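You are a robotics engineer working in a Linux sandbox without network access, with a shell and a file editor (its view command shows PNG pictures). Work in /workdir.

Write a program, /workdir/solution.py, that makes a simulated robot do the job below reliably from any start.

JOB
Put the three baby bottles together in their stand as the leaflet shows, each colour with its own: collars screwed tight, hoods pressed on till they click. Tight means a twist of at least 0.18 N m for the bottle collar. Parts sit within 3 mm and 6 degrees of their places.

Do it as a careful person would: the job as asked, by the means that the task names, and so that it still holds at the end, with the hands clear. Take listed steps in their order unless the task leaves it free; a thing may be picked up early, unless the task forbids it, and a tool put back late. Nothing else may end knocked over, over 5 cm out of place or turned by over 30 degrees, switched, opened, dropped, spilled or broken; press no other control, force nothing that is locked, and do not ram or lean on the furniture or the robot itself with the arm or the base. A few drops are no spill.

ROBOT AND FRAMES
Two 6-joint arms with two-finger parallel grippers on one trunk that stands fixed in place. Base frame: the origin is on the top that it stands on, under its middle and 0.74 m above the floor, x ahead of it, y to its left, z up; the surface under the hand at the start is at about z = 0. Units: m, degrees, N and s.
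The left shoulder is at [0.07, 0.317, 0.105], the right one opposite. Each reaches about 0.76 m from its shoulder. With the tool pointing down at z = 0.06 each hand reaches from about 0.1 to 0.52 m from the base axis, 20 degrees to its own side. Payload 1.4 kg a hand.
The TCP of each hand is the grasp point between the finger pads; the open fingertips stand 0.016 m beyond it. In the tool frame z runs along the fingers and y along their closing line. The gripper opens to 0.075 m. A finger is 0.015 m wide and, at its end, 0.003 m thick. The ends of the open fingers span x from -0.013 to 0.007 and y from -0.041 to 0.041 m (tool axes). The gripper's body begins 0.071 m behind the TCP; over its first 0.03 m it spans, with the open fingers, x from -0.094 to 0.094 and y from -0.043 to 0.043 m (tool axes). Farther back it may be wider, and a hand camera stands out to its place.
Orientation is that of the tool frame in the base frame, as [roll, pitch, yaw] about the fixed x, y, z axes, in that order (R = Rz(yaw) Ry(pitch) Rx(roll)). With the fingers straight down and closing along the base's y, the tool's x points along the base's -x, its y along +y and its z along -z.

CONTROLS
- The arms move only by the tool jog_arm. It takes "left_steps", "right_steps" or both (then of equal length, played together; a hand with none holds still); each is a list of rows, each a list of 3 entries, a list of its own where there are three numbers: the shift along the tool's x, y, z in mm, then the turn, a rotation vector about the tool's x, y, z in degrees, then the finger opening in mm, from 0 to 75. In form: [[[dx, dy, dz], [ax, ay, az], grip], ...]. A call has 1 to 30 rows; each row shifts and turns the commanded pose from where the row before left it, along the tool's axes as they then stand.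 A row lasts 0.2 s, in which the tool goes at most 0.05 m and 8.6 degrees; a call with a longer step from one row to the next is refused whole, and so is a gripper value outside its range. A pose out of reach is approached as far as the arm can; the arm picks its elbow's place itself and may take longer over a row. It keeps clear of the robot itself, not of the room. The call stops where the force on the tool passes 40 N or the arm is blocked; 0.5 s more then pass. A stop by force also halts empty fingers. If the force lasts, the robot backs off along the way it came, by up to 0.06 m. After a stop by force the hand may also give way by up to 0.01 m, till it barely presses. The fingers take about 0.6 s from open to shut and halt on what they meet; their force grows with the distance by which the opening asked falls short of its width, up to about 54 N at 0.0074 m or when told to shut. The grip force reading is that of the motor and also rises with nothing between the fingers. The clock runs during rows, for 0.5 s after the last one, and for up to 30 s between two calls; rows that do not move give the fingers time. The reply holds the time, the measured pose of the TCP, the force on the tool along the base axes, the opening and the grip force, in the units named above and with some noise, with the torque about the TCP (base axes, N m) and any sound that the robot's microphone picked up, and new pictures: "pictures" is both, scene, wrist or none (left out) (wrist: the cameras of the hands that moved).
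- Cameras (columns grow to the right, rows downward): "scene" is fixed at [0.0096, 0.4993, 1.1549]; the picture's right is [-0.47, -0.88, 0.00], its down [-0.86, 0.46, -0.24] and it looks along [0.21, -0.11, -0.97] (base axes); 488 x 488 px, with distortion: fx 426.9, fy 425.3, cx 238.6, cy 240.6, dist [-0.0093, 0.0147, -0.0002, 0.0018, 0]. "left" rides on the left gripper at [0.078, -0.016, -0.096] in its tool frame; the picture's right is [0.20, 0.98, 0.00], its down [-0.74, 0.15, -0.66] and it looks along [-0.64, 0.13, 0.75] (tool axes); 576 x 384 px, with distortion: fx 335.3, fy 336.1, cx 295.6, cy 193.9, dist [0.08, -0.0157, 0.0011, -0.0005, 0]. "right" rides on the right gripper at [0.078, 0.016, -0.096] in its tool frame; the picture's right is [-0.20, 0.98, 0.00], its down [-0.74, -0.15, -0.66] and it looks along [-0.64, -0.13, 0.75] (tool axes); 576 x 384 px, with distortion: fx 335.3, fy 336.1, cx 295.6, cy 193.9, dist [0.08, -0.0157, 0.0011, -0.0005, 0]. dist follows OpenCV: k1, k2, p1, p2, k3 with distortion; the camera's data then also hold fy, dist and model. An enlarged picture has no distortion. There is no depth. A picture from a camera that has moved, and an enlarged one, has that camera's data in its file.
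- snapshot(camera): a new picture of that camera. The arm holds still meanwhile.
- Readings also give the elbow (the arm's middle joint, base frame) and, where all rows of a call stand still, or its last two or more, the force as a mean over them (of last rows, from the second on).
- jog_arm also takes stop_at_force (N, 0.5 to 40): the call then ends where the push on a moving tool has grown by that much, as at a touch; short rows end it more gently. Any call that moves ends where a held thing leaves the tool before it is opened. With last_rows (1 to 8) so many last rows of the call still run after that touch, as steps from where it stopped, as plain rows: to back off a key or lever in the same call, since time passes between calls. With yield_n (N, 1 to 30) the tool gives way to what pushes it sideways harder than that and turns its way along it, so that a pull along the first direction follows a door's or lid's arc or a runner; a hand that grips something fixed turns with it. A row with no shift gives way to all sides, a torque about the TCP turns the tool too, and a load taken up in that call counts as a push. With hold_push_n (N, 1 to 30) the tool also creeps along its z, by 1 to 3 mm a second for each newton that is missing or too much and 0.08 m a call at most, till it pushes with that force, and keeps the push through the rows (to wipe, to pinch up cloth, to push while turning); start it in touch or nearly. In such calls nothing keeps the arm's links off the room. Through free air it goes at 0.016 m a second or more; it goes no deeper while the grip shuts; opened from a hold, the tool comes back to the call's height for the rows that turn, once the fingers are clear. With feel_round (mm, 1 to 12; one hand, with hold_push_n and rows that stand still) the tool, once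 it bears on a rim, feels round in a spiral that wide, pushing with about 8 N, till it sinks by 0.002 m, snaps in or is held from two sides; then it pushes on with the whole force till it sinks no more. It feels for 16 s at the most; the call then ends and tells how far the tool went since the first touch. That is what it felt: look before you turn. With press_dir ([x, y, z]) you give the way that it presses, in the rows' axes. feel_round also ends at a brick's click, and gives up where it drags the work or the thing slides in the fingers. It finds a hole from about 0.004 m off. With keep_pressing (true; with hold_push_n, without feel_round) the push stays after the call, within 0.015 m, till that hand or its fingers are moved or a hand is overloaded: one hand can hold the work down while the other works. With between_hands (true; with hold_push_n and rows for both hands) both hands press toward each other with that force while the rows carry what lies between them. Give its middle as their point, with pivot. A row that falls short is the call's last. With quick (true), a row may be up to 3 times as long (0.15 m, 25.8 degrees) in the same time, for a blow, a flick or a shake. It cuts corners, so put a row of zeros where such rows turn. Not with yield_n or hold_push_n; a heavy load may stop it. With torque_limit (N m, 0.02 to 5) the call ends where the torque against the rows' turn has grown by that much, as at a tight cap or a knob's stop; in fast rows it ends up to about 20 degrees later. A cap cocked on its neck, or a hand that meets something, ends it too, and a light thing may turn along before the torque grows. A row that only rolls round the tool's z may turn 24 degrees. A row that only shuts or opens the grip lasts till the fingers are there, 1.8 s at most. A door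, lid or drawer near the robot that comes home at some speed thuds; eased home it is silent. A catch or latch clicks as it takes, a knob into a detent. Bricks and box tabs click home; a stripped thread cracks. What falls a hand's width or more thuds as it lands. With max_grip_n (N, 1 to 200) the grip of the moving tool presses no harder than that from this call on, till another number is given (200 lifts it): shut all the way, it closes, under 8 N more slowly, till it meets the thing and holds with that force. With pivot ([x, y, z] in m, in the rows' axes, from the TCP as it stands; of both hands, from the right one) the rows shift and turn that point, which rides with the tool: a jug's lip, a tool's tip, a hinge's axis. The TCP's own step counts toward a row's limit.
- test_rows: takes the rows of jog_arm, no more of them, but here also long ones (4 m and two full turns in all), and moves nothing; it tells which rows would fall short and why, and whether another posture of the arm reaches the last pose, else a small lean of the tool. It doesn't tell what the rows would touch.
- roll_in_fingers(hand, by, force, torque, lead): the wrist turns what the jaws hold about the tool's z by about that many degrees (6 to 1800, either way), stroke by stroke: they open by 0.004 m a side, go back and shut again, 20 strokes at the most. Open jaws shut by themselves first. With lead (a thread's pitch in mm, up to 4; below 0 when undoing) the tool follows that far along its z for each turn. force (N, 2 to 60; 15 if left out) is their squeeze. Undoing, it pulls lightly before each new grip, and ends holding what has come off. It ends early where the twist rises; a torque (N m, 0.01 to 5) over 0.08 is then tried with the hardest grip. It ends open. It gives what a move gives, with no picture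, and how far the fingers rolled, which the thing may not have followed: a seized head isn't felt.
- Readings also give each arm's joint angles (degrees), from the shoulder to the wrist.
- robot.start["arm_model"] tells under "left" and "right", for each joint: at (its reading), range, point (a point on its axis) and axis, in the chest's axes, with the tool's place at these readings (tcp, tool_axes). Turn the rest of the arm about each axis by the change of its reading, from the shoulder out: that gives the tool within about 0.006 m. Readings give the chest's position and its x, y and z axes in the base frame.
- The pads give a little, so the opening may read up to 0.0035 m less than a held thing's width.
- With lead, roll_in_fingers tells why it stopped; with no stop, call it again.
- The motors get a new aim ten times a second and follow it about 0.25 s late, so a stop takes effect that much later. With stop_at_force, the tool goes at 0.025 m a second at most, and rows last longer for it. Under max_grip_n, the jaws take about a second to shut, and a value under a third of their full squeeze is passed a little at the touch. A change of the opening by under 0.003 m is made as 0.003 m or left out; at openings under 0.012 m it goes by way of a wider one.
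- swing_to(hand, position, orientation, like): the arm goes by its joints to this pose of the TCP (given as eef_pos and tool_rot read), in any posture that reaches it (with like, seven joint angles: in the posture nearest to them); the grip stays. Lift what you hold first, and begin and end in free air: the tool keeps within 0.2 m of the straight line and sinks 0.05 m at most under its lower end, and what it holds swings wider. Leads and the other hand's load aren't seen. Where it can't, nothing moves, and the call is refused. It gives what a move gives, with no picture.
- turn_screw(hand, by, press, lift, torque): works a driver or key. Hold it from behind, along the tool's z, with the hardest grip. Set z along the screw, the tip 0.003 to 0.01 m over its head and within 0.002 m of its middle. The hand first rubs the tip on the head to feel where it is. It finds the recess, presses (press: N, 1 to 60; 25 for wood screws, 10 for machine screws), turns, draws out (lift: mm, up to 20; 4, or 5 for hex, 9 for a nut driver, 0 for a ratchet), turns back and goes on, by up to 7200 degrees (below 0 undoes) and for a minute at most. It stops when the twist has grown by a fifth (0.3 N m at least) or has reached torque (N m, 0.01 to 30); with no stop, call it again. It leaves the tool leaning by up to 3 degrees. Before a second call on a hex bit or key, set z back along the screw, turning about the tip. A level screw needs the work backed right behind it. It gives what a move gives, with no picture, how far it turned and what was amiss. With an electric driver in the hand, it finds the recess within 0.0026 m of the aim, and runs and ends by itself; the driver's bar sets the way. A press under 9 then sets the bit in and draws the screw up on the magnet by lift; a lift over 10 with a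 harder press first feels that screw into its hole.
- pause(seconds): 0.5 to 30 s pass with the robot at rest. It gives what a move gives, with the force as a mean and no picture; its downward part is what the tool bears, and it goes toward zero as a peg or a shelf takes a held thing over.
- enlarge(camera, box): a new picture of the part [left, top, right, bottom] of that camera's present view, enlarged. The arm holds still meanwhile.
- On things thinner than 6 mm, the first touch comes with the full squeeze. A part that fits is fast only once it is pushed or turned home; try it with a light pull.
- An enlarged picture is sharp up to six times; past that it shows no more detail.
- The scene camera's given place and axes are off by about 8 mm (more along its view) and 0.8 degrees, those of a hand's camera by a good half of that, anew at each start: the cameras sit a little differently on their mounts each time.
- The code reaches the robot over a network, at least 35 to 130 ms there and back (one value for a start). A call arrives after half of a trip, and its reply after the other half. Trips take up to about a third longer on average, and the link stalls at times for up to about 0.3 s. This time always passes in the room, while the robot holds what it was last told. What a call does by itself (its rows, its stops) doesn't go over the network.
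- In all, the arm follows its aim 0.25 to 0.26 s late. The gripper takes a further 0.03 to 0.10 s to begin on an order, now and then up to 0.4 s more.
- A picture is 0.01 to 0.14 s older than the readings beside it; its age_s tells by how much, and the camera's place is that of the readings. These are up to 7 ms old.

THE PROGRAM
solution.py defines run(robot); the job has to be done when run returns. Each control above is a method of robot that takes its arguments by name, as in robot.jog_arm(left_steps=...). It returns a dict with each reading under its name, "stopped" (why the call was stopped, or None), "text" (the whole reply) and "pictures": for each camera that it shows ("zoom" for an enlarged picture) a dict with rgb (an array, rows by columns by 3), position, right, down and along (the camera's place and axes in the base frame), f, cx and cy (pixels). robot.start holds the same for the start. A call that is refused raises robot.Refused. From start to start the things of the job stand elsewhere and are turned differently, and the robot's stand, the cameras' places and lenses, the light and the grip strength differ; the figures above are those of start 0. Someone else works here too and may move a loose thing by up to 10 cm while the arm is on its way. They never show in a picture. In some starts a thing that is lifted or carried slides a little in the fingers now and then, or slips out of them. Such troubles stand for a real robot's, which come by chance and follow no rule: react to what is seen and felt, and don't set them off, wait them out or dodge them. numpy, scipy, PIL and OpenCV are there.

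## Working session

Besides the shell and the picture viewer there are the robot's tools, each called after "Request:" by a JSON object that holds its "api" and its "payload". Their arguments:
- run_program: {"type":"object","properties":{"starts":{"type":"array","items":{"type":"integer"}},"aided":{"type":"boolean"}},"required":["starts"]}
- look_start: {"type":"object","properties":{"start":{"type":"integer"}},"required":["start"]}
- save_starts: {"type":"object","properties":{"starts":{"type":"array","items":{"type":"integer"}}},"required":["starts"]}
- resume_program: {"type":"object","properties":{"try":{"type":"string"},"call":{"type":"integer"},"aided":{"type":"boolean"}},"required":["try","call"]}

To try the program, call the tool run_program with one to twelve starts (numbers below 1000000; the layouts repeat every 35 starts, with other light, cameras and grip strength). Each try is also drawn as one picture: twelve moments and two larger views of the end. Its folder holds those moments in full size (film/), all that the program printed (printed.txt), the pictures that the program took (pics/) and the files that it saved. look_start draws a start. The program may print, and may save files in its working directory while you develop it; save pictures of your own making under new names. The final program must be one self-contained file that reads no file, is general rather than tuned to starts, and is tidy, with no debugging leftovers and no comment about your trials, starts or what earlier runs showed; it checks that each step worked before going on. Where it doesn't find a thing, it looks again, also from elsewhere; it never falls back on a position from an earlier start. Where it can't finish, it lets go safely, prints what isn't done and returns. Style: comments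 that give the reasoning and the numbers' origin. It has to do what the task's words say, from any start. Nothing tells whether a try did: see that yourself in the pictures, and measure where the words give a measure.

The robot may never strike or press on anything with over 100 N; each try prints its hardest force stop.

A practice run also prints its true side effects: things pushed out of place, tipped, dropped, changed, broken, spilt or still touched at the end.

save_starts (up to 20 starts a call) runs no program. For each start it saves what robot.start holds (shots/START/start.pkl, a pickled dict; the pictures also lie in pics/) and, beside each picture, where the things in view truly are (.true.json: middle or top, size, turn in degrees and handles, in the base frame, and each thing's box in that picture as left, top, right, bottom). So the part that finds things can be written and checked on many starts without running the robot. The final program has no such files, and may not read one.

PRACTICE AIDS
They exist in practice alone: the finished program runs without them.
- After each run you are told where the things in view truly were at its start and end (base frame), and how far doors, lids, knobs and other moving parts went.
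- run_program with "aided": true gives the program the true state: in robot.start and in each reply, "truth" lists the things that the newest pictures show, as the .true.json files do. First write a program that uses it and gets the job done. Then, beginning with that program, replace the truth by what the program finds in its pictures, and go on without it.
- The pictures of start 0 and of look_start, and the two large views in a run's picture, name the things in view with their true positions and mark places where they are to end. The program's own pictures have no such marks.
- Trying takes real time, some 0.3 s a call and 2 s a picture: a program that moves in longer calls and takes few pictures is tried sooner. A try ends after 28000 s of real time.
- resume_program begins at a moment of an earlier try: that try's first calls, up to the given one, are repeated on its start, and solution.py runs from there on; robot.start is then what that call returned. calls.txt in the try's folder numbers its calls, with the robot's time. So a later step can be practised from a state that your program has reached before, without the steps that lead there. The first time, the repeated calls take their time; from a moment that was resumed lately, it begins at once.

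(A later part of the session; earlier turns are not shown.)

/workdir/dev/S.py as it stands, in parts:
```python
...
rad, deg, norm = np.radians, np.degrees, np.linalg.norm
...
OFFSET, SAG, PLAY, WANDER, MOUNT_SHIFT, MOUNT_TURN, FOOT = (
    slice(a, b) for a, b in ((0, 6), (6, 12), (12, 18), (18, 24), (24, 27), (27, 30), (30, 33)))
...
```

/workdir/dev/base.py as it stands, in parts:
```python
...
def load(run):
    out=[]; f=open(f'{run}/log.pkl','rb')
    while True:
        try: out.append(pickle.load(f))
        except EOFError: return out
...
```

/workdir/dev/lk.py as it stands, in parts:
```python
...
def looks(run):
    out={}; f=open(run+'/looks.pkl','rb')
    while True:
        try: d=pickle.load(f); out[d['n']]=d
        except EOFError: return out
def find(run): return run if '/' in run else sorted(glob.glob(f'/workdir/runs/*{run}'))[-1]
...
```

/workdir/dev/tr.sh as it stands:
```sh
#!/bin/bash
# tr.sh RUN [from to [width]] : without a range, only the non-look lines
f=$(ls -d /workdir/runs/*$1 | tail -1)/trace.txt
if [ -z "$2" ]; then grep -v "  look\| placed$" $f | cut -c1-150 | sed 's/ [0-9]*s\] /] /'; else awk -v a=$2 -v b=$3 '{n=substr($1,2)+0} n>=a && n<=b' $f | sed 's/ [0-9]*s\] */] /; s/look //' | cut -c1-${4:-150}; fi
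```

View /workdir/v/a.png

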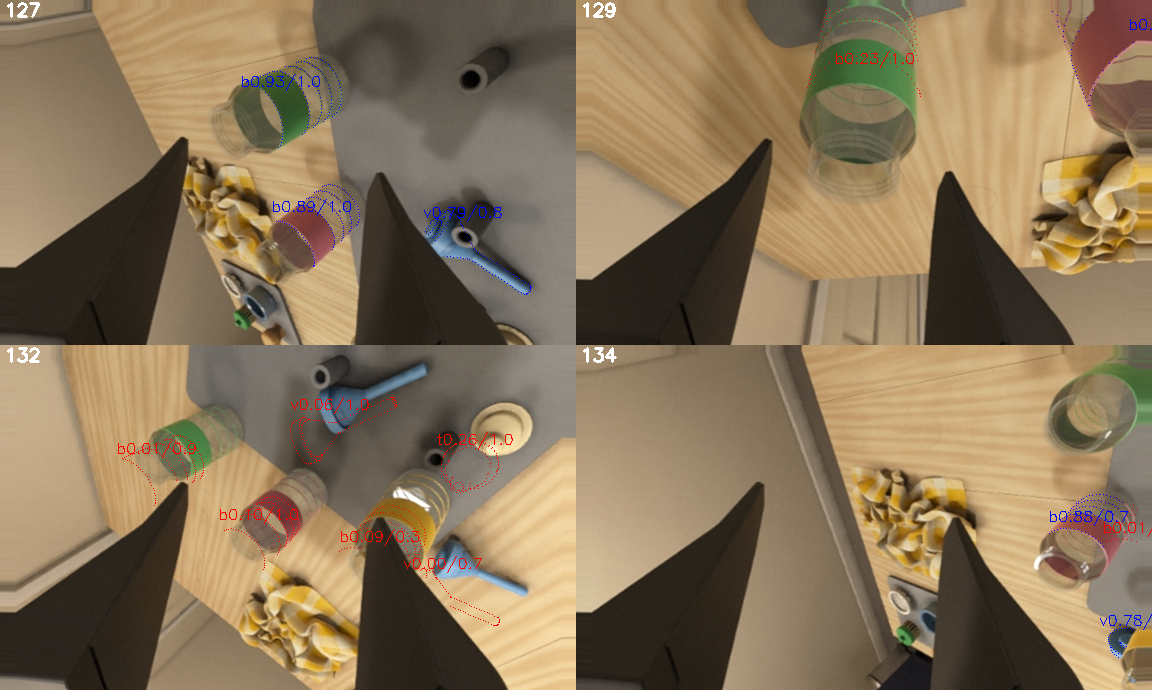

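```bash
cd /workdir && cat > /tmp/f.py <<'E'
import sys; sys.path.insert(0,'/workdir/dev')
from lk import *
np.set_printoptions(precision=2,suppress=True,linewidth=220)
run=find(sys.argv[1]); K=looks(run); L=load(run)
for n in sorted(K):
    d=K[n]
    if int(sys.argv[2])<=n<=int(sys.argv[3]) and d['side']==sys.argv[4]:
        f=d['faults']; print(n,'q',deg(d['motors']).round(),'off',deg(f[OFFSET]),'sag',deg(f[SAG])[1:5],'mt',deg(f[MOUNT_TURN]),'age',L[n][3]['pictures'][d['side']].get('age_s') if isinstance(L[n][3]['pictures'][d['side']],dict) else '', len([r for r in d['rec'] if r['res']]))
E
python3 /tmp/f.py 029_start28 0 200 left | cut -c1-210; dev/tr.sh 029_start28 0 108 170 | grep " l "
```

```text
6 q [-40. -31. 118.  74.   4. -30.] off [ 0. -0. -0. -0. -0.  0.] sag [-0. -0. -0.  0.] mt [ 0.43  0.22 -0.15] age 0.05 0
8 q [-62.   7.  88.  71.  -8. -58.] off [0.01 0.33 0.12 4.96 2.25 2.52] sag [0.03 0.01 0.06 0.05] mt [ 0.49  0.28 -0.06] age 0.044 4
10 q [-13. -13. 101.  76.  15. -64.] off [0.07 0.06 0.07 5.25 1.81 2.19] sag [ 0.05  0.01  0.04 -0.33] mt [ 0.42  0.34 -0.12] age 0.04 3
12 q [-23.  18.  84.  67.  45. -82.] off [ 0.27 -0.07 -0.02  5.52  1.68  2.  ] sag [ 0.05 -0.    0.07  0.34] mt [ 0.57  0.29 -0.03] age 0.037 2
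14 q [ 30. -13. 104.  82.  22.   0.] off [ 0.24 -0.19 -0.08  5.76  1.61  1.85] sag [ 0.06 -0.01  0.06  0.56] mt [ 0.57  0.28 -0.02] age 0.033 1
16 q [ -6. -21. 111.  82. -11. 104.] off [ 0.2  -0.2  -0.15  5.87  1.69  1.74] sag [ 0.06 -0.02  0.12  1.05] mt [ 0.45  0.26 -0.12] age 0.03 3
38 q [ 45. -22. 111.  75.   0. -13.] off [ 0.42 -0.1  -0.09  5.74  1.63  1.64] sag [ 0.06 -0.01  0.13  1.07] mt [ 0.44  0.3  -0.13] age 0.048 1
40 q [ 89. -23. 109.  74.  10.  38.] off [ 0.49 -0.02 -0.03  5.57  1.56  1.73] sag [0.06 0.   0.16 1.1 ] mt [ 0.43  0.37 -0.12] age 0.041 5
42 q [44. 17. 75. 70. 17. 56.] off [ 0.43 -0.04 -0.07  5.67  1.53  1.66] sag [ 0.03 -0.    0.1   1.06] mt [ 0.38  0.33 -0.17] age 0.051 1
44 q [  2. -10. 103.  73.  16.  83.] off [ 0.42  0.08 -0.07  5.64  1.54  1.67] sag [ 0.03 -0.    0.04  1.06] mt [ 0.39  0.3  -0.16] age 0.041 9
46 q [-47. -12. 103.  73.  -1.  97.] off [ 0.45 -0.   -0.04  5.68  1.6   1.71] sag [ 0.03 -0.    0.04  1.09] mt [ 0.36  0.26 -0.16] age 0.034 7
48 q [ 16. -15. 116.  59. -54. 103.] off [ 0.43  0.03 -0.24  5.98  1.6   1.68] sag [ 0.02 -0.02  0.05  1.07] mt [ 0.37  0.29 -0.16] age 0.031 6
50 q [ 40. -35. 131.  53. -48. 107.] off [ 0.45  0.11 -0.25  5.98  1.62  1.68] sag [ 0.02 -0.02  0.03  1.17] mt [ 0.38  0.32 -0.16] age 0.02 7
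52 q [-19. -24. 115.  61.  10. -67.] off [ 0.4   0.01 -0.23  5.96  1.59  1.65] sag [ 0.01 -0.   -0.02  1.21] mt [ 0.43  0.28 -0.16] age 0.027 4
54 q [ -40.   12.   83.   40.   25. -101.] off [ 0.41 -0.06 -0.19  5.75  1.61  1.67] sag [0.02 0.02 0.23 1.16] mt [ 0.41  0.26 -0.17] age 0.037 4
56 q [ 36.  -2.  89.  75.  18. -81.] off [ 0.41 -0.06 -0.18  5.74  1.62  1.69] sag [0.02 0.02 0.22 1.12] mt [ 0.4   0.25 -0.18] age 0.023 3
58 q [-50.   0.  90.  74.  36. -69.] off [ 0.39 -0.04 -0.19  5.78  1.61  1.65] sag [0.02 0.02 0.21 1.18] mt [ 0.39  0.24 -0.18] age 0.047 6
60 q [-11.  15.  70.  73.  13. -87.] off [ 0.39 -0.06 -0.22  5.82  1.61  1.65] sag [0.02 0.02 0.2  1.18] mt [ 0.4   0.24 -0.17] age 0.033 2
62 q [ 34.  19.  78.  47.   0. -94.] off [ 0.4  -0.07 -0.19  5.79  1.62  1.66] sag [0.02 0.02 0.23 1.19] mt [ 0.4   0.25 -0.18] age 0.04 3
65 q [-35.  32.  52.  71.  13. 105.] off [ 0.4  -0.07 -0.21  5.82  1.62  1.64] sag [0.02 0.01 0.27 1.21] mt [ 0.42  0.25 -0.16] age 0.023 4
67 q [ 11.   3.  90.  73.   4. 105.] off [ 0.39 -0.07 -0.18  5.82  1.63  1.64] sag [0.02 0.02 0.25 1.21] mt [ 0.42  0.23 -0.16] age 0.019 3
69 q [45.  9. 80. 73. -8. 78.] off [ 0.38 -0.08 -0.16  5.77  1.64  1.63] sag [0.02 0.02 0.26 1.24] mt [ 0.42  0.23 -0.17] age 0.019 4
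71 q [-69.  23.  63.  70.   8.  34.] off [ 0.35 -0.05 -0.21  5.81  1.64  1.58] sag [0.02 0.02 0.29 1.28] mt [ 0.44  0.23 -0.14] age 0.036 2
73 q [-31.  14.  81.  54.  -8.  55.] off [ 0.35 -0.05 -0.21  5.81  1.64  1.58] sag [0.02 0.02 0.29 1.28] mt [ 0.44  0.23 -0.14] age 0.032 0
75 q [ 60. -22. 112.  65. -13. -52.] off [ 0.36 -0.07 -0.17  5.77  1.64  1.58] sag [0.02 0.02 0.3  1.26] mt [ 0.43  0.23 -0.14] age 0.032 6
77 q [-44. -15. 119.  63.  49. -46.] off [ 0.39 -0.04 -0.27  5.87  1.66  1.6 ] sag [0.02 0.02 0.31 1.12] mt [ 0.43  0.22 -0.13] age 0.048 4
79 q [-39.  33.  59.  47.  29. -73.] off [ 0.41 -0.09 -0.3   5.84  1.66  1.61] sag [0.03 0.02 0.37 1.12] mt [ 0.42  0.22 -0.14] age 0.032 1
81 q [ 43.  -5. 107.  70.  38. -70.] off [ 0.41 -0.23 -0.19  5.8   1.64  1.63] sag [0.04 0.03 0.36 1.1 ] mt [ 0.42  0.21 -0.14] age 0.021 3
83 q [ 80. -16. 100.  75.  20. -88.] off [ 0.4  -0.17 -0.29  5.94  1.62  1.65] sag [0.04 0.02 0.37 1.07] mt [ 0.4   0.2  -0.16] age 0.028 7
85 q [  50.   13.   92.   24.   32. -106.] off [ 0.4  -0.18 -0.3   5.96  1.61  1.64] sag [0.04 0.02 0.37 1.08] mt [ 0.4   0.2  -0.16] age 0.028 1
87 q [102.  31.  64.  64.  36. -96.] off [ 0.4  -0.18 -0.28  5.95  1.61  1.67] sag [0.04 0.02 0.35 1.05] mt [ 0.39  0.2  -0.18] age 0.048 3
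89 q [-30.  24.  62.  72. -11. -27.] off [ 0.4  -0.18 -0.28  5.95  1.61  1.67] sag [0.04 0.02 0.35 1.05] mt [ 0.39  0.2  -0.18] age 0.044 0
91 q [-67.  22.  68.  63.  14. -43.] off [ 0.4  -0.19 -0.31  5.98  1.63  1.68] sag [0.05 0.02 0.36 1.03] mt [ 0.39  0.2  -0.19] age 0.044 3
93 q [-21. -13. 102.  75.  31. -79.] off [ 0.38 -0.21 -0.31  5.97  1.63  1.68] sag [0.05 0.02 0.35 1.01] mt [ 0.39  0.2  -0.19] age 0.041 6
95 q [100. -17. 109.  74.  16. -30.] off [ 0.37 -0.17 -0.35  6.04  1.59  1.71] sag [0.05 0.02 0.3  1.02] mt [ 0.37  0.19 -0.22] age 0.05 5
97 q [ 38. -15. 109.  73.  14. -31.] off [ 0.38 -0.15 -0.35  6.03  1.59  1.71] sag [0.04 0.02 0.32 1.03] mt [ 0.37  0.2  -0.22] age 0.04 4
99 q [-56. -14. 111.  71.  27. -65.] off [ 0.4  -0.14 -0.35  6.03  1.61  1.73] sag [0.04 0.02 0.32 1.02] mt [ 0.36  0.21 -0.22] age 0.047 5
101 q [-42.  29.  59.  53.  14. -82.] off [ 0.4  -0.14 -0.36  6.03  1.61  1.73] sag [0.05 0.02 0.33 1.02] mt [ 0.36  0.21 -0.22] age 0.037 1
103 q [  57.   18.   87.   26.   25. -104.] off [ 0.4  -0.13 -0.39  6.1   1.62  1.73] sag [0.05 0.01 0.31 1.03] mt [ 0.36  0.21 -0.22] age 0.027 1
105 q [  2.   3. 103.  35.  37. -99.] off [ 0.4  -0.14 -0.33  6.03  1.62  1.73] sag [0.04 0.01 0.32 1.01] mt [ 0.36  0.21 -0.22] age 0.036 1
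107 q [ -10.  -19.  109.   72.  -24. -105.] off [ 0.4  -0.2  -0.31  6.01  1.63  1.74] sag [0.05 0.01 0.32 1.1 ] mt [ 0.37  0.24 -0.23] age 0.02 6
109 q [ -64.   34.   56.   41.    0. -106.] off [ 0.4  -0.21 -0.34  6.02  1.63  1.75] sag [0.05 0.01 0.38 1.09] mt [ 0.37  0.23 -0.23] age 0.023 1
111 q [-67.   2.  97.  50.  36. -97.] off [ 0.39 -0.23 -0.3   5.94  1.64  1.73] sag [0.05 0.03 0.38 1.08] mt [ 0.37  0.23 -0.23] age 0.039 3
113 q [52. 25. 58. 71. 11. -0.] off [ 0.4  -0.23 -0.28  5.89  1.64  1.74] sag [0.05 0.03 0.38 1.09] mt [ 0.37  0.23 -0.24] age 0.039 1
115 q [ 85. -33. 120.  65. -16. 108.] off [ 0.39 -0.21 -0.32  5.88  1.6   1.71] sag [0.04 0.04 0.4  1.01] mt [ 0.39  0.24 -0.2 ] age 0.022 5
117 q [  5.  -3. 100.  53.  -7.  37.] off [ 0.39 -0.21 -0.32  5.88  1.6   1.71] sag [0.04 0.04 0.4  1.01] mt [ 0.39  0.24 -0.2 ] age 0.032 0
119 q [-49. -16. 111.  70.   3. -73.] off [ 0.39 -0.24 -0.31  5.88  1.61  1.73] sag [0.05 0.04 0.41 1.05] mt [ 0.39  0.25 -0.22] age 0.042 6
121 q [ -45.   14.   89.   41.   46. -109.] off [ 0.38 -0.25 -0.28  5.82  1.62  1.73] sag [0.05 0.05 0.41 1.  ] mt [ 0.39  0.25 -0.22] age 0.029 5
123 q [-25.  27.  66.  62.  24. -69.] off [ 0.38 -0.25 -0.28  5.82  1.62  1.73] sag [0.05 0.05 0.41 1.  ] mt [ 0.39  0.25 -0.22] age 0.045 0
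125 q [104. -10.  95.  72.  18. -89.] off [ 0.38 -0.23 -0.33  5.9   1.6   1.76] sag [0.05 0.04 0.42 0.98] mt [ 0.37  0.24 -0.25] age 0.035 3
127 q [ 46.  -5. 111.  29. -17. -97.] off [ 0.37 -0.21 -0.41  5.96  1.6   1.74] sag [0.04 0.04 0.4  0.98] mt [ 0.37  0.24 -0.23] age 0.028 3
129 q [54. 49. 30. 76. -3. -4.] off [ 0.37 -0.21 -0.41  5.96  1.6   1.74] sag [0.04 0.04 0.4  0.98] mt [ 0.37  0.24 -0.23] age 0.038 0
132 q [ 86.  -1.  96.  70.  27. -15.] off [ 0.37 -0.21 -0.41  5.96  1.6   1.74] sag [0.04 0.04 0.4  0.98] mt [ 0.37  0.24 -0.23] age 0.045 0
134 q [ 53.  21.  52.  56. -15. -90.] off [ 0.37 -0.23 -0.38  5.92  1.6   1.72] sag [0.05 0.05 0.36 0.98] mt [ 0.37  0.24 -0.23] age 0.021 2
137 q [  70.   15.   76.   60.  -26. -101.] off [ 0.38 -0.23 -0.38  5.9   1.6   1.72] sag [0.05 0.05 0.36 1.01] mt [ 0.37  0.25 -0.23] age 0.038 2
139 q [78. 12. 83. 63. -2.  1.] off [ 0.38 -0.23 -0.37  5.9   1.6   1.69] sag [0.05 0.05 0.37 1.04] mt [ 0.37  0.25 -0.21] age 0.044 2
142 q [ 79.  11. 100.  47.  -1.   2.] off [ 0.38 -0.25 -0.33  5.86  1.59  1.68] sag [0.05 0.05 0.36 1.05] mt [ 0.37  0.25 -0.2 ] age 0.044 2
146 q [79. 12. 84. 63. -1.  2.] off [ 0.38 -0.25 -0.32  5.86  1.6   1.67] sag [0.05 0.05 0.37 1.07] mt [ 0.38  0.26 -0.18] age 0.03 3
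148 q [  7. -17. 113.  63.  -2.  -3.] off [ 0.38 -0.27 -0.31  5.86  1.59  1.67] sag [0.05 0.05 0.38 1.1 ] mt [ 0.38  0.26 -0.18] age 0.024 4
154 q [  7. -17. 113.  62.  -2.  -3.] off [ 0.41 -0.28 -0.32  5.89  1.58  1.67] sag [0.05 0.05 0.39 1.12] mt [ 0.38  0.26 -0.18] age 0.05 4
156 q [52. 26. 58. 71. 10. -0.] off [ 0.41 -0.28 -0.32  5.87  1.58  1.68] sag [0.05 0.05 0.39 1.14] mt [ 0.38  0.27 -0.19] age 0.043 1
158 q [ 54.  17.  55.  65.  29. -45.] off [ 0.41 -0.28 -0.3   5.83  1.58  1.68] sag [0.05 0.06 0.38 1.14] mt [ 0.38  0.27 -0.19] age 0.04 1
160 q [54. 47. 33. 74. -0.  0.] off [ 0.41 -0.3  -0.34  5.9   1.59  1.68] sag [0.05 0.05 0.36 1.1 ] mt [ 0.38  0.26 -0.18] age 0.046 1
163 q [54. 42. 55. 57. -1.  1.] off [ 0.41 -0.29 -0.37  5.93  1.59  1.68] sag [0.05 0.05 0.37 1.1 ] mt [ 0.38  0.26 -0.18] age 0.023 1
168 q [54. 50. 27. 76. -1.  1.] off [ 0.41 -0.29 -0.37  5.93  1.59  1.69] sag [0.05 0.05 0.37 1.11] mt [ 0.38  0.26 -0.19] age 0.033 1
170 q [-27. -21. 115.  60.  -0.   1.] off [ 0.42 -0.31 -0.36  5.94  1.59  1.68] sag [0.06 0.05 0.38 1.14] mt [ 0.38  0.26 -0.19] age 0.026 6
172 q [-27. -21. 122.  54.  -1.   2.] off [ 0.42 -0.31 -0.36  5.94  1.59  1.67] sag [0.06 0.05 0.38 1.13] mt [ 0.38  0.25 -0.19] age 0.039 5
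174 q [-27. -21. 124.  51.  -1.   2.] off [ 0.41 -0.32 -0.4   5.98  1.59  1.7 ] sag [0.06 0.05 0.37 1.13] mt [ 0.38  0.25 -0.21] age 0.019 6
176 q [-27. -22. 124.  51.  -1.   1.] off [ 0.41 -0.32 -0.39  5.97  1.6   1.71] sag [0.06 0.05 0.37 1.15] mt [ 0.38  0.25 -0.22] age 0.049 5
181 q [-27. -20. 115.  60.  -1.   2.] off [ 0.4  -0.32 -0.39  5.97  1.6   1.71] sag [0.06 0.05 0.37 1.14] mt [ 0.38  0.25 -0.22] age 0.042 5
183 q [ 84.  14.  87.  50.  23. -23.] off [ 0.41 -0.31 -0.4   5.97  1.6   1.72] sag [0.06 0.05 0.37 1.15] mt [ 0.38  0.25 -0.23] age 0.025 1
185 q [68. 37. 46. 75. -2. -3.] off [ 0.4  -0.31 -0.4   5.95  1.59  1.7 ] sag [0.05 0.05 0.37 1.15] mt [ 0.38  0.25 -0.21] age 0.048 1
188 q [67. 34. 67. 58. -3. -2.] off [ 0.4  -0.31 -0.4   5.96  1.59  1.69] sag [0.06 0.05 0.37 1.15] mt [ 0.38  0.25 -0.21] age 0.025 1
193 q [68. 38. 45. 76. -2. -3.] off [ 0.4  -0.31 -0.4   5.96  1.59  1.7 ] sag [0.06 0.05 0.38 1.16] mt [ 0.38  0.25 -0.21] age 0.045 1
195 q [-18.   0. 100.  59.  -1.  -0.] off [ 0.4  -0.31 -0.42  5.98  1.59  1.7 ] sag [0.06 0.05 0.38 1.15] mt [ 0.38  0.24 -0.22] age 0.024 2
197 q [-18.   1. 104.  55.  -1.  -0.] off [ 0.39 -0.31 -0.43  5.98  1.59  1.71] sag [0.06 0.05 0.38 1.15] mt [ 0.38  0.24 -0.23] age 0.038 2
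199 q [-18.   1. 106.  52.  -1.  -0.] off [ 0.39 -0.31 -0.48  6.02  1.59  1.71] sag [0.06 0.05 0.38 1.16] mt [ 0.37  0.24 -0.23] age 0.051 2
[16] l 6   +green ring[0.29 0.18 0.03] +pink collar[0.3  0.06 0.04] +pink ring[0.4  0.19 0.03] +yellow ring[0.2  0.17 0.03] +yellow collar[ 0.29 -0.05  0.05]
[16] l 8  yc90/10 pc81/10 gr86/8 pr70/10 +pink hood[ 0.28 -0.15  0.03]
[16] l 10  pc71/4 gr80/10 pr74/10 yr47/10! -yellow ring
[16] l 12  yc78/10 ph93/5 +green hood[ 0.41 -0.11  0.03]
[16] l 14  pr81/10
[16] l   gr79/10 pr85/4 pc87/6 +yellow ring[0.19 0.19 0.01]
[38] l  survey bt91/10 +beige teat[0.13 0.57 0.02] +blue vent[0.23 0.48 0.02] +blue vent[0.24 0.6  0.02] +blue vent[0.08 0.68 0.02]
[40] l  survey bv87/9 bv91/10 bv72/10 bt89/10 bt88/10 +beige teat[0.45 0.54 0.01] +yellow bottle[0.15 0.65 0.08]
[42] l  survey bt94/10
[44] l  survey gr88/10 pc68/4 pr82/10 yc85/3 ph77/4 gh94/10 yh96/5 yr61/3 yr86/3
[46] l  survey gr86/3 pc69/10 yc91/7 ph85/7 gh92/8 yh91/10 gc92/5
[48] l  survey bv91/9 bv94/5 bv68/7 bt94/10 bt93/10 yb72/10 +green bottle[0.37 0.7  0.08] +pink bottle[0.25 0.71 0.08]
[50] l  survey bv96/10 bv92/7 bv64/10 bt95/10 yb59/9 gb88/10 pb77/10
[52] l  survey gr85/10 pr73/10 yr82/4 yr82/4
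[54] l  survey pc95/3 yc52/10 ph84/10 gh80/10
[56] l  survey bv39/5? bt94/10 bt84/10 gb90/3
[58] l  survey pc90/3 yc84/10 ph91/5 gh92/5 gc89/10 yh85/10
[60] l  survey gr65/5 pr69/10
[62] l  survey bt92/3 bt86/10 gb90/8
[65] l  survey yc100/3 ph80/10 gh90/10 gc90/5
[67] l  survey pc73/5 pr72/10 yc86/4
[69] l  survey bv85/5 bt96/5 bt78/10 gb84/10
[71] l  survey ph82/10 gc81/10
[73] l  survey 
[75] l  survey bv71/10 bv71/9 bt93/10 gb99/3 yb89/10 pb85/6
[77] l  survey yc93/10 ph84/6 gc87/9 yh88/10
[79] l  survey gh84/10
[81] l  survey gr85/10 pr77/7 bt93/7
[83] l  survey bv89/8 bv88/10 bv77/6 bt94/7 bt94/10 yb69/10 pb77/10
[85] l  survey bt88/10
[87] l  survey bt93/3 yb70/9 pb79/10
[89] l  survey 
[91] l  survey yc91/10 ph85/8 gc89/5
[93] l  survey gr88/6 pc63/10 pr74/10 yc85/10 gh89/7 yr56/3
[95] l  survey bv93/9 bv69/10 bt92/10 yb80/7 pb90/9
[97] l  survey bv90/7 bt93/10 bt93/10 bt84/10
[99] l  survey pc83/6 yc94/7 ph66/3 gc90/10 yh86/10
[101] l  survey gh80/10
[103] l  survey gb73/4
[105] l  survey pr65/5
[107] l  survey bv77/5 bv65/8 bt90/10 bt86/6 gb68/10 pb70/10
```

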